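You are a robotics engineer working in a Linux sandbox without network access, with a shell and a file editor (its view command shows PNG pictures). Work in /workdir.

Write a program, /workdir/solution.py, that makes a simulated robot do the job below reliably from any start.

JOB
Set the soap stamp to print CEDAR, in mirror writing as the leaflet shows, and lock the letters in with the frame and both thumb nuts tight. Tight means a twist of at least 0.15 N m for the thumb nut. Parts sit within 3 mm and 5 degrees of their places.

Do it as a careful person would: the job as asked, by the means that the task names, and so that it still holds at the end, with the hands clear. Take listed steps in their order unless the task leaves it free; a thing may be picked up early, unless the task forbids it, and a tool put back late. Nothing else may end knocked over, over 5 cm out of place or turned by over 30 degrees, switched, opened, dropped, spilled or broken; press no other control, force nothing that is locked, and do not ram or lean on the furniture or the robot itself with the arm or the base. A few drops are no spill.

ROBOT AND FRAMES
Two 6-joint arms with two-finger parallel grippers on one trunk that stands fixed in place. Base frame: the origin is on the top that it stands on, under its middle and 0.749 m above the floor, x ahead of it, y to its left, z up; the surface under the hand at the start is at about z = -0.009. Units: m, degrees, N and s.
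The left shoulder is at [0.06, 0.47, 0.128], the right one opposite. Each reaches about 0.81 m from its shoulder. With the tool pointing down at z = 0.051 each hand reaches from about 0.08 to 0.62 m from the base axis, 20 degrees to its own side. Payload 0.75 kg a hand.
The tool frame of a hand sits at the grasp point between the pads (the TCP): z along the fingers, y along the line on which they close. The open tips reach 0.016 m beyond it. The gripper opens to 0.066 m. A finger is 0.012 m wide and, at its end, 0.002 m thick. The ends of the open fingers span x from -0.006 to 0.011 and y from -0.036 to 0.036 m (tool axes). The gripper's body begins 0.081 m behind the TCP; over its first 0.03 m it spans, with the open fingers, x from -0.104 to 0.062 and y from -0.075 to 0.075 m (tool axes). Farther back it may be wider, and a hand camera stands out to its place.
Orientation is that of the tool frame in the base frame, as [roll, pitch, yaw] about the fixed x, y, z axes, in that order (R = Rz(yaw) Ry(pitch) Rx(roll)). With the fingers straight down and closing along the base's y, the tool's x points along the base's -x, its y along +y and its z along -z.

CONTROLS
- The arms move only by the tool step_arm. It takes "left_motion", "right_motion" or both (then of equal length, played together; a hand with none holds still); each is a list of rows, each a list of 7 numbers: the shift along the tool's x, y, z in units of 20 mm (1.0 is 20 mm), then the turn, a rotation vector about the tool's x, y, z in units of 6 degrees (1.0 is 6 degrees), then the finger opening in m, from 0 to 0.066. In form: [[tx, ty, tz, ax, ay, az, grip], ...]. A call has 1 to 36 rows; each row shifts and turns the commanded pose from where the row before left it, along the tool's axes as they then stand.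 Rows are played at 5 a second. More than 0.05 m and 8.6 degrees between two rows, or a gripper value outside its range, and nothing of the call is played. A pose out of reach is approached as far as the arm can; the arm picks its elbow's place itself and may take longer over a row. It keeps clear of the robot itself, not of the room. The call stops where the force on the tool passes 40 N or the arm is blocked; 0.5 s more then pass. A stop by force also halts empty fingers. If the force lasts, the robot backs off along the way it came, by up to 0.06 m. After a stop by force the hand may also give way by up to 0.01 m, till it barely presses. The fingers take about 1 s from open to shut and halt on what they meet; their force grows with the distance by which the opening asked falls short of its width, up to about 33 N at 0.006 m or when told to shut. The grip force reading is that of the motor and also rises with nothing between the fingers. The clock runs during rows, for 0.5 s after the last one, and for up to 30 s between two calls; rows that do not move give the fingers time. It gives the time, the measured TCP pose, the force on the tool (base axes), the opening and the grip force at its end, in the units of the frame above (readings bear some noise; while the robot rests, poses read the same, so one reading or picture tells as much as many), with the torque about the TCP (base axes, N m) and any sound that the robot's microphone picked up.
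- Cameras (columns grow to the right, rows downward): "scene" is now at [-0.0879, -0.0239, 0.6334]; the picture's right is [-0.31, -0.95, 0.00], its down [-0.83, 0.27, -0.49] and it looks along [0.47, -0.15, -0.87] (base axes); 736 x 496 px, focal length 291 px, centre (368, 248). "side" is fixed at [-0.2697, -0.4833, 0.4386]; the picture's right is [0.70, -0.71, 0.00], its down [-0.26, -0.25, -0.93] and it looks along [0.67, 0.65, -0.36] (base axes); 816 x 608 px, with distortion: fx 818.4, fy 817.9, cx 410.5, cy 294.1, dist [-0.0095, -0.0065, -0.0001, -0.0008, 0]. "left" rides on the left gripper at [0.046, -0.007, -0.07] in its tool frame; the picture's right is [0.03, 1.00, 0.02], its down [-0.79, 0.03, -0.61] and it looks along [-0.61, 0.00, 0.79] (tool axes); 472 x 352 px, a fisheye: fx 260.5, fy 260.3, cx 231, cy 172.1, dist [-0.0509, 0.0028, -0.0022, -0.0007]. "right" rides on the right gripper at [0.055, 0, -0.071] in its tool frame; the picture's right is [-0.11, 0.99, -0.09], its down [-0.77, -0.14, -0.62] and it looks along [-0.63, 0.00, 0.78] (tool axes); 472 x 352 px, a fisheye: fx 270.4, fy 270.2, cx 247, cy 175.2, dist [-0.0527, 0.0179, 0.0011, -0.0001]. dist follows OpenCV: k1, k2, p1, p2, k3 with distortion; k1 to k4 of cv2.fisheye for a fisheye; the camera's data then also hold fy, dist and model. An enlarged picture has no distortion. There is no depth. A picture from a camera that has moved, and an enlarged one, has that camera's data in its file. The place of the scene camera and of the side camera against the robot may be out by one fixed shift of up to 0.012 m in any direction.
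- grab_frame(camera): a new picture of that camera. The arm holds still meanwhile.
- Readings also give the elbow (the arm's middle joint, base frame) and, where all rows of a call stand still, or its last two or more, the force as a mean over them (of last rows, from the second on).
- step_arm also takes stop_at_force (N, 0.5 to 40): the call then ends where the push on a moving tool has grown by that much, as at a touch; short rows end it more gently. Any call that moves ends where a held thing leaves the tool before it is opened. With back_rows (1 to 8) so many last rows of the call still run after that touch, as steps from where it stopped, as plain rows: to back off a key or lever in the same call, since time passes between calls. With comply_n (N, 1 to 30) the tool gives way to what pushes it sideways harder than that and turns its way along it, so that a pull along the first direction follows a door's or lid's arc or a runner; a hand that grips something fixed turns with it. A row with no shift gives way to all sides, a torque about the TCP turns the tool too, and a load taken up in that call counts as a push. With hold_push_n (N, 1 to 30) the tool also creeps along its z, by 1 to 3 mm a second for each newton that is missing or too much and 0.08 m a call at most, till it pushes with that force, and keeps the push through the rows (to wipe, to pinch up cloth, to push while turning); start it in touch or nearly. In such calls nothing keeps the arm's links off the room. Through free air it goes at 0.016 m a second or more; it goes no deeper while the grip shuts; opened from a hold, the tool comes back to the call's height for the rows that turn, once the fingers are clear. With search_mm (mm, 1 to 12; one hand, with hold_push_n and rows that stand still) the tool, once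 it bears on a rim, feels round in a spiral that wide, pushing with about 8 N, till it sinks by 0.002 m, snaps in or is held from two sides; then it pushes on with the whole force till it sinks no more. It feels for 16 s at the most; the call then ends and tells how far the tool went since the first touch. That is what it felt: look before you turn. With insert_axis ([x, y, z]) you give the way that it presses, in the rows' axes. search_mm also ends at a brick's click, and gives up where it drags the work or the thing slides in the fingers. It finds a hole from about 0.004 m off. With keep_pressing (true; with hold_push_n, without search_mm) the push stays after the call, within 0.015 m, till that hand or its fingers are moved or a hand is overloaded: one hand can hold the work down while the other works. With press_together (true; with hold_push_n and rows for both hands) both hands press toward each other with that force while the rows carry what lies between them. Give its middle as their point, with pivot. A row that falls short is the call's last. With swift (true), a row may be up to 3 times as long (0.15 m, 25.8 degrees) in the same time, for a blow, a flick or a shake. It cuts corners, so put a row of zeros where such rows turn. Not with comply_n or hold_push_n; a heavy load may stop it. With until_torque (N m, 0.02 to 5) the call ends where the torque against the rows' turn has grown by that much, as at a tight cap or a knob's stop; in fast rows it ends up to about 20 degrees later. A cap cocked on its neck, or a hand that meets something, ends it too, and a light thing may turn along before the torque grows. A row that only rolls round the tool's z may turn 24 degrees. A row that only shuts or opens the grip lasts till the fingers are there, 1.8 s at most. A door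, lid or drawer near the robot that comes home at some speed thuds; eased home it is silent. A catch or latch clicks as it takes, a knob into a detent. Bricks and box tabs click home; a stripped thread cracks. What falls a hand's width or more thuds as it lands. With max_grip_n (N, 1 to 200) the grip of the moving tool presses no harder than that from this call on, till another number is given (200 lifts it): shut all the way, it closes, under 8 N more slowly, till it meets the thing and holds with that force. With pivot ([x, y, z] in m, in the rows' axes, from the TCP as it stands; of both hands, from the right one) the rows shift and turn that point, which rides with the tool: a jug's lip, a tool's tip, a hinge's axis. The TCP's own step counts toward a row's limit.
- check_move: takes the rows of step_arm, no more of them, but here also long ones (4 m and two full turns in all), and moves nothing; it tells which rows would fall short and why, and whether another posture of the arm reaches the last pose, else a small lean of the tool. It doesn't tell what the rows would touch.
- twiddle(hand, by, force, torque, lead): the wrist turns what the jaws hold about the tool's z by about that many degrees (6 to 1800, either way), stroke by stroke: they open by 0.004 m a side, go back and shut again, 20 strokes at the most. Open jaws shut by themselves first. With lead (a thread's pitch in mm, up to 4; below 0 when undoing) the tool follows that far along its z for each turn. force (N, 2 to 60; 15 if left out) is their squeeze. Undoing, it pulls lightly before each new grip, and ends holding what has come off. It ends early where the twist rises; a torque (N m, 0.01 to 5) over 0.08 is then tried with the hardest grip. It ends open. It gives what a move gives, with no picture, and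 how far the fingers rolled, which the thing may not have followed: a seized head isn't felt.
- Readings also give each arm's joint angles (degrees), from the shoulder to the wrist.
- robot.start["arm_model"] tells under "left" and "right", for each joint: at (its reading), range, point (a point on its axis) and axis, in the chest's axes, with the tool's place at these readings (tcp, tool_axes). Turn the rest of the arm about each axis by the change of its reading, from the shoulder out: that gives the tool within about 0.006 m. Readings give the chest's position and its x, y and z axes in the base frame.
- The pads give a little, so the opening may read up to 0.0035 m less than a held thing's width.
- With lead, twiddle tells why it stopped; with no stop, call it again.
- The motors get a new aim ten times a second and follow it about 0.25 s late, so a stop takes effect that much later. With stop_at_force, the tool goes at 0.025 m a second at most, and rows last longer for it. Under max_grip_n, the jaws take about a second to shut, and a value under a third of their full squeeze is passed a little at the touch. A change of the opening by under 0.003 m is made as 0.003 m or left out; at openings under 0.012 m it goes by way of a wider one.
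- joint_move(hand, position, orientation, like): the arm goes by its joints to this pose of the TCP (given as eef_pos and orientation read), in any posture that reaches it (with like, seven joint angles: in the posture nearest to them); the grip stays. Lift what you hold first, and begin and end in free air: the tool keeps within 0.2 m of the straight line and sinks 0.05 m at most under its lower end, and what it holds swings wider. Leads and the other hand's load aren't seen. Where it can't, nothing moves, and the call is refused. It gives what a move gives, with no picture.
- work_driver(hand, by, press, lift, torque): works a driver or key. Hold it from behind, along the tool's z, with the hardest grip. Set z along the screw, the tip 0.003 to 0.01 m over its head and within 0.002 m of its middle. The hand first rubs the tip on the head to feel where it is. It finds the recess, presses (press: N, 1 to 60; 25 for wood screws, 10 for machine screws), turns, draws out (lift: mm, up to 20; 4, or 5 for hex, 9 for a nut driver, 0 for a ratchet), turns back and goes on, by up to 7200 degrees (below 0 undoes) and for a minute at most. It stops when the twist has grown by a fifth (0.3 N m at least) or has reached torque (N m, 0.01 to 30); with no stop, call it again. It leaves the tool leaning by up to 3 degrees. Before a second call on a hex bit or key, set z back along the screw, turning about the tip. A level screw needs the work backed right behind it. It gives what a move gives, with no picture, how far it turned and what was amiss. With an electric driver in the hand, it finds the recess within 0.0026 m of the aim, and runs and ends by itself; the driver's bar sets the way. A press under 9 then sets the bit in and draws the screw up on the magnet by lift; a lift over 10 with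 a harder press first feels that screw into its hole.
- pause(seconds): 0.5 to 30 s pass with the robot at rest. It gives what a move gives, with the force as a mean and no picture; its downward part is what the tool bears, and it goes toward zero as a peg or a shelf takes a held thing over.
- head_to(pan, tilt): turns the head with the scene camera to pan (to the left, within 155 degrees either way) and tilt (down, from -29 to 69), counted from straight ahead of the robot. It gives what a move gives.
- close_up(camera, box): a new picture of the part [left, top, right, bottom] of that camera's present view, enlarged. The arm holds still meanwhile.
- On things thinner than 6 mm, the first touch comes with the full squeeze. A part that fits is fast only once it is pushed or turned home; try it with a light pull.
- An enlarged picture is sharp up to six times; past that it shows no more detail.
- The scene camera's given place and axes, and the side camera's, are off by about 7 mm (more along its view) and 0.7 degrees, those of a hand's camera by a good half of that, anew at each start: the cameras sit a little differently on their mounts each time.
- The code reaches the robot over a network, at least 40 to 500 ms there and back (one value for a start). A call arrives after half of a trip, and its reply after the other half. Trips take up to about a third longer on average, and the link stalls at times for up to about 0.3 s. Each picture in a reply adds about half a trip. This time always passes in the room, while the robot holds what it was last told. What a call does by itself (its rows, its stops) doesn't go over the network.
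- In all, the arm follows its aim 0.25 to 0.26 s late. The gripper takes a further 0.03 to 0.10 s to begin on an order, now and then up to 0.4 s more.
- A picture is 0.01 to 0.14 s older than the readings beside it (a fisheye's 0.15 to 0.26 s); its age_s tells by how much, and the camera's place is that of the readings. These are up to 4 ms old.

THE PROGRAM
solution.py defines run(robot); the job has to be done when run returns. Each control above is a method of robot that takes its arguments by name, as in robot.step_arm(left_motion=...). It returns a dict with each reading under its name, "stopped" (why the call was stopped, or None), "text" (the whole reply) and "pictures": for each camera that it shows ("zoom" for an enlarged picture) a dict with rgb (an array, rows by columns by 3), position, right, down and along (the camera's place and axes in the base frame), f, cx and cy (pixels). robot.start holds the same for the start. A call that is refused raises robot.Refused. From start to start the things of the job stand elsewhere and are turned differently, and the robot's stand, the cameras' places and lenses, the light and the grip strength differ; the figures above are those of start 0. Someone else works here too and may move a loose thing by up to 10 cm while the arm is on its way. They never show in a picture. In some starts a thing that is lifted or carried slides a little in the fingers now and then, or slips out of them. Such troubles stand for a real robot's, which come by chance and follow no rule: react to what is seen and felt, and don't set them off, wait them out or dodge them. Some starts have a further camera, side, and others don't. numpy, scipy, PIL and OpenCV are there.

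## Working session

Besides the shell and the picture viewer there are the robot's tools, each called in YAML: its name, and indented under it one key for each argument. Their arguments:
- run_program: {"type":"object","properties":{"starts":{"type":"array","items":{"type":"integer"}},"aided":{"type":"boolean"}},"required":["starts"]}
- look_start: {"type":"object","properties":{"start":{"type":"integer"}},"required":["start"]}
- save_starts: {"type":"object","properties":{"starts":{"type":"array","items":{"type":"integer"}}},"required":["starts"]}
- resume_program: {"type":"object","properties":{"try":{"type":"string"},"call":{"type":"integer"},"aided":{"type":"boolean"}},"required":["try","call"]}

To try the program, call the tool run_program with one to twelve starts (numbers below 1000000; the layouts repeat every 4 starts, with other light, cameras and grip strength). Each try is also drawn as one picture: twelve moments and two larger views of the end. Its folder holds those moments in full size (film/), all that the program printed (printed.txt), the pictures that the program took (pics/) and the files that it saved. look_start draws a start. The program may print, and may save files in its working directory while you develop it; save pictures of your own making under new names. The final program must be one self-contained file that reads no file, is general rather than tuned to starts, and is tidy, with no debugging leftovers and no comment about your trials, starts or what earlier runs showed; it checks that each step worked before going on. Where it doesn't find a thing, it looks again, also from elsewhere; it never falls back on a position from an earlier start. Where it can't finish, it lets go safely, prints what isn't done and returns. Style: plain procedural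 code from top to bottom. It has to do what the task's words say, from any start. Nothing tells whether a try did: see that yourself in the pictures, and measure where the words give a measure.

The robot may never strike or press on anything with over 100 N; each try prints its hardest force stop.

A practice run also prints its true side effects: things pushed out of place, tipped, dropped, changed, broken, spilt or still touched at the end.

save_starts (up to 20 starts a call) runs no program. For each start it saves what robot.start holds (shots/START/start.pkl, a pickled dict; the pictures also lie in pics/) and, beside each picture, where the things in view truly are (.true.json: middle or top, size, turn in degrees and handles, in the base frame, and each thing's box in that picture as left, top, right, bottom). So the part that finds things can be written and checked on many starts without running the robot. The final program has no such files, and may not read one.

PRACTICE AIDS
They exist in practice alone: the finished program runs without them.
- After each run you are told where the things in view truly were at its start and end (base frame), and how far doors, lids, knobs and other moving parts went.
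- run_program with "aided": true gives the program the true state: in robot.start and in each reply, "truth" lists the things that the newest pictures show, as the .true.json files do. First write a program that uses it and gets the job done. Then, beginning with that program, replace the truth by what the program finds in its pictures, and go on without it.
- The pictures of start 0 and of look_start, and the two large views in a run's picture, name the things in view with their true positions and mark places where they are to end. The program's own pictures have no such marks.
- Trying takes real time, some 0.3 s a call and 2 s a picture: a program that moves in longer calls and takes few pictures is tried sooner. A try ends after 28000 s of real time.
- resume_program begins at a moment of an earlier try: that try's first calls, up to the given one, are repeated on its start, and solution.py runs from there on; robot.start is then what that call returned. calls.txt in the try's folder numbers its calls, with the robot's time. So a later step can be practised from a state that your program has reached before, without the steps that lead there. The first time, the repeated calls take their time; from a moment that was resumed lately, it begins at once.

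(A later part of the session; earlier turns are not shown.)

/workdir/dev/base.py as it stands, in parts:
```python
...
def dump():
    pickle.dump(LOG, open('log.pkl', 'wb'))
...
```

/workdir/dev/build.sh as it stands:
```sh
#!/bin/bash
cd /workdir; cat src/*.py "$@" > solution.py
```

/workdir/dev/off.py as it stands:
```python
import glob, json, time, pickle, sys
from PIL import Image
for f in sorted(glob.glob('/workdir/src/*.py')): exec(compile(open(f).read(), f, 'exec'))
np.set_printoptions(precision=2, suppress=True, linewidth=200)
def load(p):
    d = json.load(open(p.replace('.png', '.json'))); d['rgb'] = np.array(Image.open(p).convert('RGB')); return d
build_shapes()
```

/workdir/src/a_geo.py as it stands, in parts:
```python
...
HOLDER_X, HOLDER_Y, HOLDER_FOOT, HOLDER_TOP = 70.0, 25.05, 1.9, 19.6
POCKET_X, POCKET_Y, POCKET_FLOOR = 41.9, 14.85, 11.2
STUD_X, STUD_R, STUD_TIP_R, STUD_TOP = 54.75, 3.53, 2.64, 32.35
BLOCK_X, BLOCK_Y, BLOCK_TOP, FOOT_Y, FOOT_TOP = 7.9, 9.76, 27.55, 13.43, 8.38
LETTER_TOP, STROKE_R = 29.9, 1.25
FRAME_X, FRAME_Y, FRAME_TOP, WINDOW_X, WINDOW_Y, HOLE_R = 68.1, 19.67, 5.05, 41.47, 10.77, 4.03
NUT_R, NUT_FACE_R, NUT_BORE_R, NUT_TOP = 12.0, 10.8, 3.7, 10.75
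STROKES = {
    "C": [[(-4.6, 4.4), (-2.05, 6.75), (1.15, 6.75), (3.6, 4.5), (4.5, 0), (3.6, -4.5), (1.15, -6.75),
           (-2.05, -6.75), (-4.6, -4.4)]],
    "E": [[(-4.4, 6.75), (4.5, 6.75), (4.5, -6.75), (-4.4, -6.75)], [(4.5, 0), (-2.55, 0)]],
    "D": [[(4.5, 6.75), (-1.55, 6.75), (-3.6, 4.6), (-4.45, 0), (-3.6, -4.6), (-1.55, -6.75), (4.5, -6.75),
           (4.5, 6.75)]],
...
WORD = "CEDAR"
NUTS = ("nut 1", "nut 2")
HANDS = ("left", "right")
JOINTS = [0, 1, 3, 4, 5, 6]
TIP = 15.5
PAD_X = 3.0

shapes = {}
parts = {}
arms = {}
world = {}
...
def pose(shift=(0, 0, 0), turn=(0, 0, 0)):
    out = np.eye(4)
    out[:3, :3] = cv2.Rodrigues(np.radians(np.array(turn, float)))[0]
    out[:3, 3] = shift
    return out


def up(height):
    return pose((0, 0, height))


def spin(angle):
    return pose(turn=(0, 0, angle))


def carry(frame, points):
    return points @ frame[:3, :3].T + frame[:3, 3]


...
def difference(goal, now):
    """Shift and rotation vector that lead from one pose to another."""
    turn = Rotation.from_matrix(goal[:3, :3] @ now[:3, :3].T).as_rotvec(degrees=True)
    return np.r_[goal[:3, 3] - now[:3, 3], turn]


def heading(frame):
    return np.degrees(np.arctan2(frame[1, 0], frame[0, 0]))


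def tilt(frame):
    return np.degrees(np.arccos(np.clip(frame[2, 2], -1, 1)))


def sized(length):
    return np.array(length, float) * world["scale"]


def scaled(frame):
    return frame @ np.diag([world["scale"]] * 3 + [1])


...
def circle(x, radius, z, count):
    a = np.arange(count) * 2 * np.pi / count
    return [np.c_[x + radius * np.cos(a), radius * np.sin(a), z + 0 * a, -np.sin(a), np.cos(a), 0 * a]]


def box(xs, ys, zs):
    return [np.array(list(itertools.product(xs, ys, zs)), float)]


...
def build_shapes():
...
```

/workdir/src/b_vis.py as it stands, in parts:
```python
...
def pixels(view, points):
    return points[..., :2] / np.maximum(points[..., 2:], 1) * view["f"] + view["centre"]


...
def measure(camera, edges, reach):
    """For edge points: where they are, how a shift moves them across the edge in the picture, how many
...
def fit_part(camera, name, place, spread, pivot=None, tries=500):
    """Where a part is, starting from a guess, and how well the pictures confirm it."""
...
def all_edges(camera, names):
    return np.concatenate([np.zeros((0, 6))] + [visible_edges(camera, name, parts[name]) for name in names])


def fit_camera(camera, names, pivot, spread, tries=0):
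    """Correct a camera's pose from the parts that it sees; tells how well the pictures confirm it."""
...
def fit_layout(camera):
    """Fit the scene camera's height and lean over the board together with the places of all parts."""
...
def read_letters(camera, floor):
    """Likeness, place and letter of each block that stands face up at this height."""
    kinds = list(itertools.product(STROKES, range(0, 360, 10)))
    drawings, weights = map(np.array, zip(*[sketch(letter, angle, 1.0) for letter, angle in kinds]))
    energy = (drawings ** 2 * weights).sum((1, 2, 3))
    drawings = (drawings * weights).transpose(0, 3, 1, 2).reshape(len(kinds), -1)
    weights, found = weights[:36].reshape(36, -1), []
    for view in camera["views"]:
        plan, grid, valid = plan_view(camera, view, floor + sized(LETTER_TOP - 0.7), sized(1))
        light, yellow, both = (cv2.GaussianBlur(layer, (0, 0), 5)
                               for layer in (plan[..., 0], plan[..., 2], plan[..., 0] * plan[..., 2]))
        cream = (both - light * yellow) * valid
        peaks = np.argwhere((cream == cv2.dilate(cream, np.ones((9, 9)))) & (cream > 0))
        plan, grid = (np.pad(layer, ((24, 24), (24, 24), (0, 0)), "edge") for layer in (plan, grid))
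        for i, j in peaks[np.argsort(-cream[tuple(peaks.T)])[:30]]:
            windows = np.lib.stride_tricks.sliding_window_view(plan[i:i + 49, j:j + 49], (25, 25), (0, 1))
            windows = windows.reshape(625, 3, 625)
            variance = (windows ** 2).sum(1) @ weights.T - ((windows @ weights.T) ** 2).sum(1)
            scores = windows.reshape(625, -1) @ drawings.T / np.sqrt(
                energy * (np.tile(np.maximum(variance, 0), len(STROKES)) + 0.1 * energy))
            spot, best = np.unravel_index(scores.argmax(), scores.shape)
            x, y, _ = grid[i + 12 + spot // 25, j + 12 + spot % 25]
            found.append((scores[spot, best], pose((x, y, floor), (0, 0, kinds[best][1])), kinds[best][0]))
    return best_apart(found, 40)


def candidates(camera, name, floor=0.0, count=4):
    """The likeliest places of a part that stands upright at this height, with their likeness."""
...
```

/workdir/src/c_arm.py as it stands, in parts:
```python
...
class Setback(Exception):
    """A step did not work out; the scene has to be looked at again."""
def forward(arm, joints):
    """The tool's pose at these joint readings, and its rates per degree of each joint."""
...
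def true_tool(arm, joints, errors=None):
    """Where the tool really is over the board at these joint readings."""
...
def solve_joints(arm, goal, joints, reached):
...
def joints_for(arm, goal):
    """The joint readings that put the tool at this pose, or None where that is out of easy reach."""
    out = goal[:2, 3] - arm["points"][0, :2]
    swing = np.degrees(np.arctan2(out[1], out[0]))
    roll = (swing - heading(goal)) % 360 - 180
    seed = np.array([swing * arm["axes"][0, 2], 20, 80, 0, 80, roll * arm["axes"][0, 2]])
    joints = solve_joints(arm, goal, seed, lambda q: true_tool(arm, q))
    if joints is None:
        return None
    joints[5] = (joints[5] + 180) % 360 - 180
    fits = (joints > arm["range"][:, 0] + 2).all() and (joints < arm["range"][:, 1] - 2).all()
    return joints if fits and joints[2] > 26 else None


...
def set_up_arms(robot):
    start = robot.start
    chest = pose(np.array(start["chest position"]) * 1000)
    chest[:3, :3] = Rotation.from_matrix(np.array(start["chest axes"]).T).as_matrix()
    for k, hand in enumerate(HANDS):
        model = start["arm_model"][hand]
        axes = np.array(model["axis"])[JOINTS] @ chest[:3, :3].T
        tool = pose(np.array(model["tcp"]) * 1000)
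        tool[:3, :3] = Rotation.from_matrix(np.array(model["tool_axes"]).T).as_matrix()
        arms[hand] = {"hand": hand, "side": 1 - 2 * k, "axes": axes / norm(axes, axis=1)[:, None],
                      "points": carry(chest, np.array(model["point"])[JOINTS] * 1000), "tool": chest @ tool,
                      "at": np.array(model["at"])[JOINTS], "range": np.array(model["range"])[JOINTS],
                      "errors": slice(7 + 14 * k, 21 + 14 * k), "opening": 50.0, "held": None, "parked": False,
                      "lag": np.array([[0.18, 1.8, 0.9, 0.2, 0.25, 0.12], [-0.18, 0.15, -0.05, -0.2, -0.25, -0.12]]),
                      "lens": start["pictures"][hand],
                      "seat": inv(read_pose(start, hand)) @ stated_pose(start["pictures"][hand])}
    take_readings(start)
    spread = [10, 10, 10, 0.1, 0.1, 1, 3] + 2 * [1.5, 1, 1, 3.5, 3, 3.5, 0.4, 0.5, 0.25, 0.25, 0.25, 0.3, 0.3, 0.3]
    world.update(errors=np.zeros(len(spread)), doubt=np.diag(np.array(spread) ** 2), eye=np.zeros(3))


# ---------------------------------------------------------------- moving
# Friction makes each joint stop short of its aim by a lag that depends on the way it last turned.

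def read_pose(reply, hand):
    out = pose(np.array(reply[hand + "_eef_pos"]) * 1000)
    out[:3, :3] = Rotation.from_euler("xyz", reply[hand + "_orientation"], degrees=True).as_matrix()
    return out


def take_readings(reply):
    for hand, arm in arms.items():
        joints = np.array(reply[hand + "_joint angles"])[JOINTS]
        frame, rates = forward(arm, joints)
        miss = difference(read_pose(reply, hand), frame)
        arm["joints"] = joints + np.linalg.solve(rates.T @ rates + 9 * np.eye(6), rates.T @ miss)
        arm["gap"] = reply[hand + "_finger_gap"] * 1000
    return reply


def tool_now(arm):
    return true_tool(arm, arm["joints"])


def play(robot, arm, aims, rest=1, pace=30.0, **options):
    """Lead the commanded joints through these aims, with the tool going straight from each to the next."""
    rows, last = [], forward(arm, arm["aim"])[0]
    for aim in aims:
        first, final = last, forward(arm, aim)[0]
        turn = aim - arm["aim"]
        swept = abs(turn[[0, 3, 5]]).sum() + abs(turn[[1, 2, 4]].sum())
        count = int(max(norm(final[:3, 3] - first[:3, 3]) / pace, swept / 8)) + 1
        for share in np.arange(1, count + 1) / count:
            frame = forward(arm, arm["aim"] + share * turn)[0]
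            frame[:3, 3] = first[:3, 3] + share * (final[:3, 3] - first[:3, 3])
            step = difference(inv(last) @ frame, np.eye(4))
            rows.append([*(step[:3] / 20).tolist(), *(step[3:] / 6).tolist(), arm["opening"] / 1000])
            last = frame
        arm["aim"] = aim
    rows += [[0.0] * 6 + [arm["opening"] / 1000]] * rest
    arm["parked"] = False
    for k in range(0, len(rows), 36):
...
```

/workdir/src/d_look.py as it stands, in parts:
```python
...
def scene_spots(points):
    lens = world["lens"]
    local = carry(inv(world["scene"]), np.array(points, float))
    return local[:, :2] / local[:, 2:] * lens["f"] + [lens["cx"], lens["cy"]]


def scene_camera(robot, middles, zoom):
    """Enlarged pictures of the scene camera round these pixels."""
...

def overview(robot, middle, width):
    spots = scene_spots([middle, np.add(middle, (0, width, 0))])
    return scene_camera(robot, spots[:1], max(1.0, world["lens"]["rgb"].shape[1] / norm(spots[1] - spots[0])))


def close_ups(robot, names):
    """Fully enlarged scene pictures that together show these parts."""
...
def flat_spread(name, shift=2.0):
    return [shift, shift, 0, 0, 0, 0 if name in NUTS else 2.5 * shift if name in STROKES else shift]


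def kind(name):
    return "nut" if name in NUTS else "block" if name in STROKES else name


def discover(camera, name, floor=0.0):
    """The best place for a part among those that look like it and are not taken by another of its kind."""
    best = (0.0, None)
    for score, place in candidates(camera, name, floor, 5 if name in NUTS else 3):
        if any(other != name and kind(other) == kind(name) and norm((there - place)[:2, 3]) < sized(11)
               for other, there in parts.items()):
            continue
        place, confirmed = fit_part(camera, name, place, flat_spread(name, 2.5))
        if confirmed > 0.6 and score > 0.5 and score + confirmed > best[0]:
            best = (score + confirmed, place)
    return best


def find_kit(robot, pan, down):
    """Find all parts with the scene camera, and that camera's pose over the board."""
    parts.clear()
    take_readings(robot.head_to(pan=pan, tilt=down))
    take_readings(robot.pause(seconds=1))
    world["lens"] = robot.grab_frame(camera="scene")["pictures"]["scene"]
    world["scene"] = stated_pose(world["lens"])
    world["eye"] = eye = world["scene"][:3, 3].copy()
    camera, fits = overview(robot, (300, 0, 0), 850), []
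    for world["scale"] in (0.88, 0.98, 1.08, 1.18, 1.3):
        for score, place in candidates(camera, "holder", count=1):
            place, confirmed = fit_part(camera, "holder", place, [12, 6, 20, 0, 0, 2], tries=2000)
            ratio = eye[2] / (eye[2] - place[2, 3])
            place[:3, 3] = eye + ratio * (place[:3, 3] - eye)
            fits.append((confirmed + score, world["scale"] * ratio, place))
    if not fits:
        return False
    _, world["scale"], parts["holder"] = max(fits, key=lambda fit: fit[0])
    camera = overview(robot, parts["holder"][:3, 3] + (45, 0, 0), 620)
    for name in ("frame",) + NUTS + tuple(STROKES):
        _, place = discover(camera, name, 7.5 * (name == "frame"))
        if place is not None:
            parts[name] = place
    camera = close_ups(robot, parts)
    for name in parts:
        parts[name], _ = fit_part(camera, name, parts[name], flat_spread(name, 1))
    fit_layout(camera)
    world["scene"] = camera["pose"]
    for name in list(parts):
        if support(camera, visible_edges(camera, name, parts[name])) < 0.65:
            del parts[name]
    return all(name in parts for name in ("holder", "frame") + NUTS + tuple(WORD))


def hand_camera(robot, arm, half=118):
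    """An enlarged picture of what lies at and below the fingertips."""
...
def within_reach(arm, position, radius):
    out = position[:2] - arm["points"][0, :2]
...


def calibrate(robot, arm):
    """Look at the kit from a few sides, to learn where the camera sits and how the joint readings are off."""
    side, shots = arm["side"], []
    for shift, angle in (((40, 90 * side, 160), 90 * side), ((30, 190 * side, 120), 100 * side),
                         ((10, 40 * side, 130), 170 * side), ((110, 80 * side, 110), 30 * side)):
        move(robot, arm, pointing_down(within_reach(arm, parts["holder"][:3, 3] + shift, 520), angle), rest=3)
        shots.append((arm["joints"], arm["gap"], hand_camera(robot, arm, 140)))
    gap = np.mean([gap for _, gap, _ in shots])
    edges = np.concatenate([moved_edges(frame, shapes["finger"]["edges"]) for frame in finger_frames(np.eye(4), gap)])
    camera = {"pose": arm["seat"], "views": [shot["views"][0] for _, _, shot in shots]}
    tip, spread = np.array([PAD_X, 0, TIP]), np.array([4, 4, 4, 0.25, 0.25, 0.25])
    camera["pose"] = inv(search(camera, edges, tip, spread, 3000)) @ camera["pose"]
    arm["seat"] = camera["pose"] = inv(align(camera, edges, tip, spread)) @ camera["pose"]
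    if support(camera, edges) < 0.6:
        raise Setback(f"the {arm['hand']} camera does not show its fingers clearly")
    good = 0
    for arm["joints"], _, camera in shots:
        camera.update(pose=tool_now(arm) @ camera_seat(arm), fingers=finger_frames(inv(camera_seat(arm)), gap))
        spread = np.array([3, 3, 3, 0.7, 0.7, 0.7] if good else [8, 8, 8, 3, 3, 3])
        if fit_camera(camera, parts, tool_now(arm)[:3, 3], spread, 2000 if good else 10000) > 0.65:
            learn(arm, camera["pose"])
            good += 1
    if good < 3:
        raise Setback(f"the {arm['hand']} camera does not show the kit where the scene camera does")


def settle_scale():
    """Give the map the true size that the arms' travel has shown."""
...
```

```bash
cd /workdir && head -20 runs/006_start0/calls.txt | tr '\n' ';'; python - <<'E'
s=open('src/b_vis.py').read()
s=s.replace("np.ones((9, 9)))) & (cream > 0))","np.ones((11, 11)))) & (cream > 0))").replace("[:30]]:","[:120]]:")
open('src/b_vis.py','w').write(s)

s=open('src/a_geo.py').read()
s=s.replace('''JOINTS = [0, 1, 3, 4, 5, 6]
TIP = 15.5
PAD_X = 3.0
''','''STEPS = (*WORD, "frame", *NUTS)
LETTER_PITCH = 16.1

# The arm: its six joints among the seven readings, their friction, and the fingertips in the tool's frame.
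JOINTS = [0, 1, 3, 4, 5, 6]
DROOP = np.array([0, 1.1, 0.5, 0, 0, 0])
BAND = np.array([0.14, 0.75, 0.3, 0.22, 0.38, 0.12])
SCATTER = np.array([0.05, 0.13, 0.17, 0.09, 0.17, 0.1])
TIP, PAD_X = 15.5, 3.0
''')
open('src/a_geo.py','w').write(s)

s=open('src/c_arm.py').read()
s=s.replace('''"held": None, "parked": False,
                      "lag": np.array([[0.18, 1.8, 0.9, 0.2, 0.25, 0.12], [-0.18, 0.15, -0.05, -0.2, -0.25, -0.12]]),
                      "lens": start["pictures"][hand],''','''"held": None, "parked": False,
                      "grip": np.eye(4), "trim": np.eye(4), "lens": start["pictures"][hand],''')
s=s.replace("joints = solve_joints(arm, goal, seed, lambda q: true_tool(arm, q))",'joints = solve_joints(arm, goal, seed, lambda q: arm["trim"] @ true_tool(arm, q))').replace("joints[2] > 26","joints[2] > 20")
i=s.index('# ---------------------------------------------------------------- moving')
s=s[:i]+'''# ---------------------------------------------------------------- moving
# A joint rests at its aim plus its droop, give or take its friction band. Goals are poses for arm["grip"],
# the frame of the part that the hand holds or is about to take.

def read_pose(reply, hand):
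    out = pose(np.array(reply[hand + "_eef_pos"]) * 1000)
    out[:3, :3] = Rotation.from_euler("xyz", reply[hand + "_orientation"], degrees=True).as_matrix()
    return out


def take_readings(reply):
    for hand, arm in arms.items():
        joints = np.array(reply[hand + "_joint angles"])[JOINTS]
        frame, rates = forward(arm, joints)
        miss = difference(read_pose(reply, hand), frame)
        arm["joints"] = joints + np.linalg.solve(rates.T @ rates + 9 * np.eye(6), rates.T @ miss)
        arm["gap"] = reply[hand + "_finger_gap"] * 1000
    return reply


def tool_now(arm, turn=0.0):
    return arm["trim"] @ true_tool(arm, arm["joints"] + turn)


def grip_now(arm, turn=0.0):
    return tool_now(arm, turn) @ arm["grip"]


def grip_rates(arm):
    return np.array([difference(grip_now(arm, 0.1 * unit), grip_now(arm)) / 0.1 for unit in np.eye(6)]).T


def play(robot, arm, aims, rest=1, pace=25.0, **options):
    """Lead the commanded joints through these aims, with the tool going straight from each to the next."""
    rows, last = [], forward(arm, arm["aim"])[0]
    for aim in aims:
        first, final = last, forward(arm, aim)[0]
        turn = aim - arm["aim"]
        swept = abs(turn[[0, 3, 5]]).sum() + abs(turn[[1, 2, 4]].sum())
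        count = int(max(norm(final[:3, 3] - first[:3, 3]) / pace, swept / 8)) + 1
        for share in np.arange(1, count + 1) / count:
            frame = forward(arm, arm["aim"] + share * turn)[0]
            frame[:3, 3] = first[:3, 3] + share * (final[:3, 3] - first[:3, 3])
            step = difference(inv(last) @ frame, np.eye(4))
            rows.append([*(step[:3] / 20).tolist(), *(step[3:] / 6).tolist(), arm["opening"] / 1000])
            last = frame
        arm["aim"] = aim
    rows += [[0.0] * 6 + [arm["opening"] / 1000]] * rest
    arm["parked"] = False
    for k in range(0, len(rows), 36):
        reply = take_readings(robot.step_arm(**{arm["hand"] + "_motion": rows[k:k + 36]}, **options))
        if reply["stopped"]:
            arm["aim"], arm["droop"] = arm["joints"] - DROOP, DROOP
            raise Setback(f"the {arm['hand']} arm was stopped: {reply['stopped']}")
    return reply


def turn_joints(robot, arm, turn, run_up=False, **how):
    """Turn each joint by so much. With run_up, wrist joints back off first where a turn is too short to start."""
    before, way = arm["joints"], np.sign(turn)
    backs = run_up & (abs(turn) < 0.4) & (np.arange(6) > 2)
    first = before - arm["droop"] + way * np.where(backs, -BAND - 0.4, BAND)
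    play(robot, arm, [first, before - arm["droop"] + way * BAND + turn], **how)
    moved = arm["joints"] - before
    stuck = way * (moved * way < 0.04) * ~backs
    way = np.where(way == 0, np.sign(moved) * (abs(moved) > 0.15), way)
    surprise = arm["joints"] - arm["aim"] + way * BAND - arm["droop"]
    arm["droop"] = arm["droop"] + np.clip(0.55 * surprise - 0.6 * stuck * SCATTER, -0.35, 0.35)


def move(robot, arm, goal, **how):
    joints = joints_for(arm, goal @ inv(arm["grip"]))
    if joints is None:
        raise Setback(f"a pose is out of the {arm['hand']} arm's reach")
    turn_joints(robot, arm, joints - arm["joints"], **how)


def settle(robot, arm, goal, slack, height=0.0, run_up=True, tries=14):
    """Nudge the fewest joints till the shoulder alone could lower the grip by height into the goal.

    slack is the allowed miss along and about the goal's level axes. Tells the miss as a share of it."""
    for left in range(tries, -1, -1):
        rates, weights = grip_rates(arm), np.eye(6)
        weights[[0, 1, 3, 4], 2] = -rates[[0, 1, 3, 4], 1] / rates[2, 1]
        weights = np.kron(np.eye(2), spin(heading(goal))[:3, :3].T) @ weights / np.array(slack)[:, None]
        miss = weights @ difference(goal, grip_now(arm)) + [0, 0, height / slack[2], 0, 0, 0]
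        if abs(miss).max() < (1 if left > 4 else 1.4) or not left:
            return abs(miss).max()
        choices = []
        for used in list(itertools.product((0, 1), repeat=6))[1:]:
            effect = weights @ rates * used
            turn = np.linalg.solve(effect.T @ effect + 0.02 * np.eye(6), effect.T @ miss) * used
            rest = miss - effect @ turn
            choices.append((6 * (rest ** 4).sum() + 0.2 * ((effect * SCATTER) ** 2).sum() + 0.1 * sum(used), turn))
        turn_joints(robot, arm, min(choices, key=lambda choice: choice[0])[1], run_up, pace=6.0)


def sink(robot, arm, level):
    """Lower the grip to this height by the shoulder alone; tells how far above it the grip stays."""
    for _ in range(3):
        depth = grip_now(arm)[2, 3] - level
        if depth > 0.6:
            turn_joints(robot, arm, np.eye(6)[1] * (depth + 0.3) / -grip_rates(arm)[2, 1], pace=4.0)
    return grip_now(arm)[2, 3] - level


def set_fingers(robot, arm, opening, **options):
    arm["opening"] = float(np.clip(opening, 0, 66))
    play(robot, arm, [], rest=4, **options)


def pointing_down(position, angle):
    """The tool's pose with the fingers down and its x axis, the camera's side, at this heading."""
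    return pose(position, (0, 0, angle)) @ pose(turn=(180, 0, 0))


def go_by_joints(robot, arm, joints):
    """Go to these joint readings; this also sets the commanded pose anew."""
    arm["aim"], arm["droop"] = joints - DROOP, DROOP
    goal = forward(arm, arm["aim"])[0]
    take_readings(robot.joint_move(hand=arm["hand"], position=(goal[:3, 3] / 1000).tolist(),
                                   orientation=Rotation.from_matrix(goal[:3, :3]).as_euler("xyz", True).tolist(),
                                   like=np.insert(arm["aim"], 2, 0).tolist()))


def park(robot, arm):
    """Take the arm beside its own base, out of the way and out of the pictures."""
    if not arm["parked"]:
        go_by_joints(robot, arm, np.array([17.0, -29, 121, 0, 88, 17]))
        arm.update(parked=True, trim=np.eye(4))
'''
open('src/c_arm.py','w').write(s)
E
python - <<'E'
import os; os.chdir('/workdir')
exec(open('dev/off.py').read())
class R: start=pickle.load(open('shots/0/start.pkl','rb'))
set_up_arms(R)
a=arms['right']
print(inv(a['tool'])@np.r_[a['points'][4],1], a['points'][1])
for r in (200,300,400,500,550,570,580,590,600):
  for z in (25,100):
    T=pointing_down((60+r*.5,-470+r*.866,z),-90); t=time.time(); q=joints_for(a,T)
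    print(r,z,q, norm(carry(T,np.array([0,0,-200.]))-a['points'][1]).round(), round(time.time()-t,3))
E
```

```text
1 1.9 s joint_move;2 4.0 s joint_move;3 5.7 s head_to;4 7.7 s pause;5 8.0 s grab_frame;6 8.6 s close_up;7 13.1 s close_up;8 27.7 s close_up;9 28.3 s close_up;10 33.4 s step_arm;11 33.9 s close_up;12 36.4 s step_arm;13 36.9 s close_up;14 41.2 s step_arm;15 41.6 s close_up;16 47.6 s step_arm;17 48.1 s close_up;18 53.1 s joint_move;19 57.1 s step_arm;20 57.5 s close_up;[  -0.17    0.04 -199.82    1.  ] [  59.86 -469.92  128.1 ]
200 25 [ 59.99 -14.12 148.22  -0.02  45.95 -30.04] 222.0 0.003
200 100 [ 59.99 -24.94 139.66  -0.02  65.33 -30.06] 264.0 0.002
300 25 [ 60.     3.16 128.54  -0.02  48.35 -30.04] 315.0 0.002
300 100 [ 60.    -5.43 121.66  -0.02  63.81 -30.05] 346.0 0.002
400 25 [ 60.    18.56 105.66  -0.02  55.82 -30.04] 412.0 0.002
400 100 [ 60.    12.    99.37  -0.02  68.66 -30.05] 435.0 0.002
500 25 [ 60.01  35.38  76.83  -0.02  67.83 -30.04] 509.0 0.002
500 100 [ 60.01  30.89  69.71  -0.02  79.44 -30.05] 529.0 0.002
550 25 [ 60.01  46.21  56.87  -0.02  76.96 -30.05] 558.0 0.002
550 100 [ 60.01  43.61  47.24  -0.02  89.19 -30.05] 576.0 0.002
570 25 [ 60.01  51.92  46.02  -0.02  82.1  -30.05] 578.0 0.002
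570 100 [ 60.01  51.41  32.65  -0.02  95.99 -30.06] 595.0 0.002
580 25 [ 60.01  55.5   39.11  -0.02  85.42 -30.05] 588.0 0.002
580 100 None 605.0 0.003
590 25 [ 60.01  60.25  29.85  -0.02  89.95 -30.05] 598.0 0.002
590 100 None 615.0 0.01
600 25 None 608.0 0.01
600 100 None 624.0 0.011
```

```bash
cd /workdir && python - <<'E'
s=open('src/d_look.py').read()
s=s.replace('''def overview(robot, middle, width):
    spots = scene_spots([middle, np.add(middle, (0, width, 0))])
    return scene_camera(robot, spots[:1], max(1.0, world["lens"]["rgb"].shape[1] / norm(spots[1] - spots[0])))
''','''def scan(robot, middle, zoom, count):
    """A square of so many by so many overlapping scene pictures round a point."""
    step = 0.78 * np.array(world["lens"]["rgb"].shape[1::-1]) / zoom
    tiles = np.array(list(itertools.product(range(count), repeat=2))) - (count - 1) / 2
    return scene_camera(robot, scene_spots([middle]) + tiles * step, zoom)
''')
s=s.replace("overview(robot, (300, 0, 0), 850)","scan(robot, (300, 0, 0), 2.2, 1)")
s=s.replace('''overview(robot, parts["holder"][:3, 3] + (45, 0, 0), 620)''','''scan(robot, parts["holder"][:3, 3] + (35, 0, 0), 4.6, 2)''')
s=s.replace("candidates(camera, name, floor, 5 if name in NUTS else 3)","candidates(camera, name, floor, 8 if name in NUTS else 3)")
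s=s.replace('''    camera = close_ups(robot, parts)
    for name in parts:
        parts[name], _ = fit_part(camera, name, parts[name], flat_spread(name, 1))
    fit_layout(camera)''','''    fit_layout(camera)''')
s=s.replace('''    side, shots = arm["side"], []
''','''    side, shots, arm["grip"] = arm["side"], [], np.eye(4)
''')
s+='''

def get_ready(robot, attempt):
    if not find_kit(robot, (0, 12, -12)[attempt % 3], (58, 52)[attempt % 2]):
        raise Setback("not all parts were found")
    for arm in arms.values():
        calibrate(robot, arm)
        park(robot, arm)
    settle_scale()
    world["first places"] = {name: place.copy() for name, place in parts.items()}


def on_holder(name):
    return inv(parts["holder"]) @ parts[name]


def resting():
    return [name for name in parts if all(arm["held"] != name for arm in arms.values())]


def stamp():
    """The holder and the parts that rest on it."""
    return [name for name in resting() if name == "holder"
            or (abs(on_holder(name)[:2, 3]) < sized((HOLDER_X, HOLDER_Y))).all()]


def see_held(camera, arm):
    """Measure how the held part sits in the fingers."""
    name, tool = arm["held"], tool_now(arm)
    for width, tries in ((1, 600), (2.5, 4000)):
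        place, confirmed = fit_part(camera, name, grip_now(arm), width * np.array([1.5, 1.5, 1.5, 2.5, 2.5, 2.5]),
                                    carry(tool, np.array([PAD_X, 0, TIP])), tries)
        if confirmed > 0.65:
            parts[name], arm["grip"] = place, inv(tool) @ place
            return
    raise Setback(f"{name} is not seen in the fingers")


def look(robot, arm, names):
    """Take a picture with a hand's camera, and from it the hand's pose against these parts."""
    camera = hand_camera(robot, arm)
    if arm["held"]:
        see_held(camera, arm)
    expected, tip = camera["pose"], carry(tool_now(arm), np.array([PAD_X, 0, TIP]))
    for width, tries in ((1, 800), (3, 4000)):
        camera["pose"] = expected
        if fit_camera(camera, names, tip, np.array([1.5 * width] * 2 + [1.5, 0.25, 0.25, 0.6 * width]), tries) > 0.65:
            arm["trim"] = camera["pose"] @ inv(expected) @ arm["trim"]
            return camera
    raise Setback(f"{names[0]} is not where it was")


def refit(camera, name, shift):
    """Follow a part that may have slid by about so much; tells whether it is there."""
    place, confirmed = fit_part(camera, name, parts[name], flat_spread(name, shift))
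    if confirmed > 0.6:
        parts[name] = place
    return confirmed > 0.6


def move_stamp(place):
    motion = place @ inv(parts["holder"])
    for name in stamp():
        parts[name] = motion @ parts[name]


def survey(robot):
    """Check with the scene camera that each loose part is where it was, and seek those that are not."""
    camera, missing = close_ups(robot, resting()), []
    for name in ["holder"] + [name for name in resting() if name not in stamp()]:
        place, confirmed = fit_part(camera, name, parts[name], flat_spread(name, 1.5))
        if confirmed < 0.65:
            missing.append(name)
        elif name == "holder":
            move_stamp(place)
        else:
            parts[name] = place
    if missing:
        raise Setback(f"missing {missing}")
'''
open('src/d_look.py','w').write(s)
open('src/e_plan.py','w').write('''

# ---------------------------------------------------------------- choosing a hand and a grip

def width_of(name):
    return 2 * sized({"block": BLOCK_Y, "frame": FRAME_Y, "nut": NUT_R}[kind(name)])


def hand_points(gap):
    """Points on the fingers, the gripper's body and the camera, in the tool's frame."""
    points = [(x, side * y, TIP - back) for side in (1, -1) for back in (0, 5, 10, 16, 24, 33, 43)
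              for x in np.linspace(-1.5 - 0.36 * back, 8.3 + 0.2 * back, 4)
              for y in gap / 2 + np.linspace(0.1 * back, 1.5 + 0.45 * back, 3)]
    points += itertools.product(np.linspace(-104, 62, 9), np.linspace(-75, 75, 9), [-81])
    points += itertools.product((45, 75), (-25, 0, 25), [-66])
    return np.array(points)


def clearance(points, besides):
    """How far these points stay from the other parts."""
    least = np.inf
    for name in resting():
        if name != besides:
            local = carry(inv(scaled(parts[name])), points)
            least = min(least, *[(local @ solid[:, :3].T + solid[:, 3]).max(1).min() for solid in shapes[name]["solids"]])
    return sized(least)


def at_carry_height(place):
    return up(sized(POCKET_FLOOR + LETTER_TOP) + 10 - place[2, 3]) @ place


def effort(arm, name, place, grip):
    """How awkward it is to hold a part at this place with this grip; infinite where it cannot be done."""
    tool = place @ inv(grip)
    high = joints_for(arm, at_carry_height(place) @ inv(grip))
    if high is None or high[2] < 31 or abs(high[5]) > 167 or joints_for(arm, tool) is None:
        return np.inf
    room = clearance(carry(tool, hand_points(width_of(name) + 9)), name)
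    return max(0, 70 - high[2]) / 20 + max(0, 6 - room) ** 2 / 8 + abs(high[5]) / 300 - 0.3 * tool[0, 0]


def likenesses(name, place):
    """The poses in which a part is as good as in this one."""
    return [place @ spin(a) for a in range(0, 360, {"block": 360, "frame": 180, "nut": 20}[kind(name)])]


def plan(name, start, goals, leans=(0, 12, -12, 24, -24)):
    """The easiest way to bring a part to one of these goals: effort, arm, grip, start and goal."""
    height = {"block": sized(BLOCK_TOP) - 8.5, "frame": -1.0, "nut": sized(NUT_TOP) - 7}[kind(name)]
    ways = []
    for arm, flip, lean in itertools.product(arms.values(), (0, 180) if name in STROKES else (0,), leans):
        grip = pose((0.5 if name in NUTS else PAD_X, 0, TIP), (0, lean, 0)) @ inv(pointing_down((0, 0, height), flip))
        ends = [min([(effort(arm, name, place, grip), place) for place in places], key=lambda end: end[0])
                for places in (likenesses(name, start), goals)]
        ways.append((ends[0][0] + ends[1][0] + abs(lean) / 4, arm, grip, ends[0][1], ends[1][1]))
    return min(ways, key=lambda way: way[0])
''')
open('src/f_job.py','w').write('''

# ---------------------------------------------------------------- taking and leaving parts

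def check_held(arm):
    if arm["held"] and arm["gap"] < sized(BLOCK_X):
        name, arm["held"] = arm["held"], None
        raise Setback(f"{name} is no longer in the fingers")


def travel(robot, arm, place):
    arm["trim"] = np.eye(4)
    move(robot, arm, at_carry_height(place), rest=2)
    check_held(arm)


def rise(robot, arm):
    """Go straight up till the hand and its load clear all parts."""
    start = grip_now(arm)
    for lift in (12, 30):
        if start[2, 3] + lift < at_carry_height(start)[2, 3]:
            move(robot, arm, up(lift) @ start, pace=8.0)
    move(robot, arm, at_carry_height(start), pace=15.0)
    check_held(arm)


def pick(robot, arm, name, grip, place):
    parts[name] = place
    arm.update(grip=grip, opening=min(66, width_of(name) + 14))
    travel(robot, arm, place)
    over = sized(shapes[name]["corners"][:, 2].max()) - carry(inv(grip), np.array([PAD_X, 0, TIP]))[2] + 8
    for height in (over, 3):
        if not refit(look(robot, arm, [name] + [other for other in parts if other != name]), name, 1.5):
            raise Setback(f"{name} is not where it was")
        room = clearance(carry(parts[name] @ inv(grip), hand_points(width_of(name))), name)
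        arm["opening"] = min(66, width_of(name) + np.clip(room, 6, 14))
        move(robot, arm, up(height) @ parts[name], pace=8.0)
    if settle(robot, arm, parts[name], [0.6 if name in NUTS else 1.0, 1.0, 1.4, 0.8, 0.8, 1.0]) > 2:
        raise Setback(f"the fingers do not get round {name}")
    set_fingers(robot, arm, 0, max_grip_n=25)
    if not -5 < arm["gap"] - width_of(name) < 2:
        raise Setback(f"the fingers did not close on {name}")
    arm["held"] = name
    rise(robot, arm)


def let_go(robot, arm):
    name, arm["held"] = arm["held"], None
    parts[name] = grip_now(arm)
    set_fingers(robot, arm, width_of(name) + 9)


def laid_flat(place, height):
    return pose((*place[:2, 3], height), (0, 0, heading(place)))


def inspect(robot, arm):
    """Measure the parts on the holder from just above; tells which of them are not seen."""
    camera = look(robot, arm, ["holder"])
    return [name for name in stamp()[1:] if not refit(camera, name, 0.8)]


def withdraw(robot, arm):
    if not arm["parked"] and "aim" in arm:
        if not arm["held"] and arm["opening"] == 0:
            set_fingers(robot, arm, arm["gap"] + 9)
        if grip_now(arm)[2, 3] < at_carry_height(np.eye(4))[2, 3] - 6:
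            rise(robot, arm)
        move(robot, arm, pose(within_reach(arm, grip_now(arm)[:3, 3] + (0, 0, 50), 480) - grip_now(arm)[:3, 3])
             @ grip_now(arm))
    park(robot, arm)


# ---------------------------------------------------------------- the steps of the leaflet

def seat(x, z, y=0.0):
    return parts["holder"] @ pose(sized((x, y, z)))


def slot(letter):
    return (2 - WORD.index(letter)) * LETTER_PITCH


def set_letter(robot, arm, letter):
    """Lower a block into the pocket clear of its neighbour, then bring it up to that one."""
    travel(robot, arm, seat(slot(letter) - 3, 0))
    look(robot, arm, stamp())
    before = WORD[:WORD.index(letter)]
    x = on_holder(before[-1])[0, 3] / sized(1) - LETTER_PITCH if before else slot(letter) + 0.5
    entry = max(x - 3, (x + BLOCK_X - POCKET_X) / 2)
    for z in (POCKET_FLOOR + LETTER_TOP + 3, HOLDER_TOP + 14, HOLDER_TOP + 5):
        move(robot, arm, seat(x - 3, z), pace=8.0)
        settle(robot, arm, seat(x - 3, z), [1.3, 1.5, 2.5, 1, 1, 1])
    check_held(arm)
    look(robot, arm, stamp())
    settle(robot, arm, seat(entry, HOLDER_TOP - 1), [0.35 * sized(x - entry), 0.6, 2, 1, 1, 0.6], 5)
    sink(robot, arm, sized(HOLDER_TOP - 2))
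    look(robot, arm, stamp())
    settle(robot, arm, seat(x, POCKET_FLOOR), [0.5, 0.35, 2, 1, 1, 0.5], 4, run_up=False)
    if sink(robot, arm, sized(POCKET_FLOOR)) > 3:
        raise Setback(f"{letter} does not go down into the pocket")
    check_held(arm)
    let_go(robot, arm)
    parts[letter] = laid_flat(parts[letter], sized(POCKET_FLOOR))
    rise(robot, arm)
    inspect(robot, arm)


def row_extent():
    """The lowest and highest x and y of the blocks' bodies on the holder, in kit units."""
    body = sized(box((-BLOCK_X, BLOCK_X), (-BLOCK_Y, BLOCK_Y), (0,))[0])
    corners = np.concatenate([carry(on_holder(letter), body) for letter in WORD])[:, :2] / sized(1)
    return corners.min(0), corners.max(0)


def set_frame(robot, arm, goal):
    """Lower the frame's window over the row of letters, then its holes over the studs."""
    turned = inv(seat(0, HOLDER_TOP)) @ goal
    travel(robot, arm, goal)
    low, high = row_extent()
    (x, y), play_room = (low + high) / 2, sized((WINDOW_X, WINDOW_Y) - (high - low) / 2)
    tops = POCKET_FLOOR + BLOCK_TOP
    look(robot, arm, stamp())
    move(robot, arm, seat(x, tops + 7, y) @ turned, pace=8.0)
    look(robot, arm, stamp())
    settle(robot, arm, seat(x, tops, y) @ turned, [*np.clip(0.45 * play_room, 0.25, 0.6), 1.6, 1, 0.8, 0.25], 4)
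    sink(robot, arm, sized(tops - 1.5))
    look(robot, arm, stamp())
    settle(robot, arm, seat(0, STUD_TOP - 1) @ turned, [0.6, 0.6, 2, 1, 0.8, 0.4], 4, run_up=False)
    sink(robot, arm, sized(STUD_TOP - 4))
    look(robot, arm, stamp())
    settle(robot, arm, seat(0, HOLDER_TOP + 4) @ turned, [1, 1, 1.5, 1.5, 1.2, 1], run_up=False, tries=4)
    look(robot, arm, stamp())
    let_go(robot, arm)
    parts["frame"] = seat(0, HOLDER_TOP)
    rise(robot, arm)
    inspect(robot, arm)


def goals_of(name):
    if name in WORD:
        return [seat(slot(name), POCKET_FLOOR)]
    if name == "frame":
        return likenesses(name, seat(0, HOLDER_TOP))
    taken = [np.sign(on_holder(nut)[0, 3]) for nut in NUTS if nut != name and nut in stamp()]
    return [seat(end * STUD_X, STUD_TOP) @ spin(a) for end in (1, -1) if end not in taken for a in (0, 180)]


def do_step(robot, name):
    cost, arm, grip, start, goal = plan(name, parts[name], goals_of(name), *[(0,)] * (name in NUTS))
    if cost == np.inf:
        raise Setback(f"no hand can bring {name} to its place")
    pick(robot, arm, name, grip, start)
    if name in WORD:
        set_letter(robot, arm, name)
    elif name == "frame":
        set_frame(robot, arm, goal)
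''')
E
cat > dev/dbg.py <<'E'


import time, pickle, os, sys, traceback
np.set_printoptions(precision=2, suppress=True, linewidth=200)
DBG = {'n': 0, 't0': time.time(), 'joints': []}
def log(*a):
    with open('log.txt', 'a') as f: print(f"[{DBG['n']}]", *a, file=f)
def overlay(camera, names=None, z=1, extra=None):
    out = []
    for view in camera["views"]:
        im = cv2.resize(view["rgb"][..., ::-1], None, fx=z, fy=z, interpolation=cv2.INTER_CUBIC)
        one = dict(camera, views=[view])
        E = all_edges(one, parts if names is None else names)
        if extra is not None: E = np.r_[E, extra]
        P, _, off, cl = measure(one, E, 2)
        for u, g in zip(pixels(view, carry(inv(camera["pose"]), P)), (abs(off) < 1.2) & (cl > 0.2)):
            cv2.circle(im, tuple((((u + .5) * z - .5) * 16).astype(int)), 10, (0, 255, 0) if g else (0, 0, 255), -1, cv2.LINE_AA, 4)
        cv2.putText(im, str(DBG['n']), (5, 20), 0, 0.7, (0, 255, 255), 2)
        out.append(im)
    return out
class Proxy:
    def __init__(s, r): s.r = r; s.start = r.start; s.Refused = r.Refused
    def __getattr__(s, k):
        def f(**kw):
            DBG['n'] += 1; r = getattr(s.r, k)(**kw); DBG['last'] = r
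            odd = [l for l in r['text'].split('\n') if not l.startswith(('time', 'left_', 'right_', 'chest', 'head', 'left joints', 'right joints', 'truth'))]
            if k not in ('close_up', 'grab_frame') and (odd or r['stopped']): log(k, r['stopped'], odd)
            return r
        return f
def rel(T, B=None):
    d = difference(inv(parts['holder'] if B is None else B) @ T, np.eye(4))
    if abs(d[5]) > 90: d = difference(inv(parts['holder'] if B is None else B) @ T @ spin(180), np.eye(4))
    return d
def wrap(name, after):
    f = globals()[name]
    def g(*a, **k):
        n = DBG['n']
        try: r = f(*a, **k)
        except Setback as e:
            log(name, 'setback', e)
            if name == 'look': cv2.imwrite(f"v{DBG['n']:04d}.jpg", overlay(DBG['cam'], z=1.5)[0])
            raise
        after(r, DBG['n'] - n, *a, **k); return r
    globals()[name] = g
def _look(r, n, robot, arm, names, **k):
    if arm['held']: parts[arm['held']] = grip_now(arm)
    cv2.imwrite(f"v{DBG['n']:04d}.jpg", overlay(r, z=1.5)[0])
    log('look', names[0], round(DBG['sup'], 2), 'trim', difference(tool_now(arm), true_tool(arm, arm['joints'])), *(['held', round(DBG['psup'], 2), rel(grip_now(arm))] if arm['held'] else []))
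wrap('hand_camera', lambda r, n, *a, **k: DBG.update(cam=r))
wrap('fit_camera', lambda r, n, *a, **k: DBG.update(sup=r))
wrap('fit_part', lambda r, n, *a, **k: DBG.update(psup=r[1]))
wrap('look', _look)
wrap('see_held', lambda r, n, cam, arm: log('   grip', rel(arm['grip'], DBG.get('grip', arm['grip']))))
wrap('refit', lambda r, n, cam, name, *a: log('   refit', name, round(DBG['psup'], 2), rel(parts[name])[[0, 1, 2, 5]]))
wrap('settle', lambda r, n, robot, arm, goal, *a, **k: log('settle', n, 'calls', round(r, 2), rel(grip_now(arm), goal)))
wrap('move', lambda r, n, robot, arm, goal, **k: log('move', rel(grip_now(arm), goal), 'droop', arm['droop']))
wrap('sink', lambda r, n, robot, arm, level: log('sink', n, round(r, 2), rel(grip_now(arm)), DBG['last'].get(arm['hand'] + '_contact_force')))
wrap('set_fingers', lambda r, n, robot, arm, o, **k: log('fingers', round(o, 1), 'gap', round(arm['gap'], 1), DBG['last'][arm['hand'] + '_grasp_force']))
wrap('plan', lambda r, n, name, *a, **k: (DBG.update(grip=r[2]), log('PLAN', name, round(r[0], 2), r[1]['hand'], 'lean', round(180 - tilt(r[2])), 'heading', round(heading(r[4] @ inv(r[2]))))))
wrap('turn_joints', lambda r, n, robot, arm, turn, *a, **k: DBG['joints'].append((DBG['n'], arm['hand'], turn, arm['aim'], arm['joints'], arm['droop'])))
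wrap('get_ready', lambda r, n, *a: log('ready', world['scale'], list(parts), time.time() - DBG['t0']))
def checkpoint(tag):
    log('CHECKPOINT', tag, round(time.time() - DBG['t0'])); pickle.dump((parts, arms, world, DBG['n']), open(f'state_{tag}.pkl', 'wb')); pickle.dump(DBG['joints'], open('joints.pkl', 'wb'))
def restore(path):
    p, a, w, DBG['n'] = pickle.load(open(path, 'rb')); build_shapes(); parts.update(p); arms.update(a); world.update(w)
E
cat > dev/e6.py <<'E'
def run(robot):
    robot = Proxy(robot); build_shapes(); set_up_arms(robot)
    for a in arms.values(): withdraw(robot, a)
    get_ready(robot, 0)
    for name in STEPS[:6]:
        checkpoint(name)
        survey(robot); do_step(robot, name)
        for a in arms.values(): withdraw(robot, a)
    checkpoint('nuts')
E
dev/build.sh dev/dbg.py dev/e6.py
```

```text
(no output)
```

run_program:
  starts: [0]

```text
start 0: the program ran to its end; ended at 494 s after 266 calls; force stops 0; side effects: none; picture: runs/011_start0/film.png
truly, at the start (base frame, m): stamp type holder middle [0.281, 0.026, 0.019], turned -107.0 degrees; letter r block middle [0.31, 0.158, 0.017], turned -57.0 degrees; letter a block middle [0.265, -0.122, 0.017], turned 119.0 degrees; letter d block middle [0.256, -0.176, 0.017], turned 78.0 degrees; letter e block middle [0.37, 0.213, 0.017], turned 83.0 degrees; letter c block middle [0.327, -0.139, 0.017], turned 162.0 degrees; keeper frame middle [0.377, 0.002, 0.01], turned 91.0 degrees; thumb nut middle [0.417, 0.154, 0.006], turned 110.0 degrees; thumb nut middle [0.359, -0.161, 0.006], turned -36.0 degrees; letter t block middle [0.361, 0.155, 0.017], turned -99.0 degrees; letter l block middle [0.304, 0.223, 0.017], turned -98.0 degrees; letter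 m block middle [0.31, -0.188, 0.017], turned -99.0 degrees; soap stamp kit board middle [0.332, 0.015, -0.001], turned -99.0 degrees; leaflet middle [0.606, 0.051, 0.124], turned -98.0 degrees
truly, at the end (base frame, m): stamp type holder middle [0.281, 0.026, 0.019], turned -107.0 degrees; letter r block middle [0.292, 0.063, 0.03], turned -107.0 degrees; letter a block middle [0.287, 0.044, 0.03], turned -107.0 degrees; letter d block middle [0.281, 0.025, 0.03], turned -107.0 degrees; letter e block middle [0.275, 0.007, 0.03], turned -107.0 degrees; letter c block middle [0.27, -0.011, 0.03], turned -107.0 degrees; keeper frame middle [0.282, 0.025, 0.026], turned 73.0 degrees; thumb nut middle [0.417, 0.154, 0.006], turned 110.0 degrees; thumb nut middle [0.359, -0.161, 0.006], turned -36.0 degrees; letter l block middle [0.304, 0.223, 0.017], turned -98.0 degrees; letter m block middle [0.31, -0.188, 0.017], turned -99.0 degrees; letter t block middle [0.361, 0.155, 0.017], turned -99.0 degrees
```

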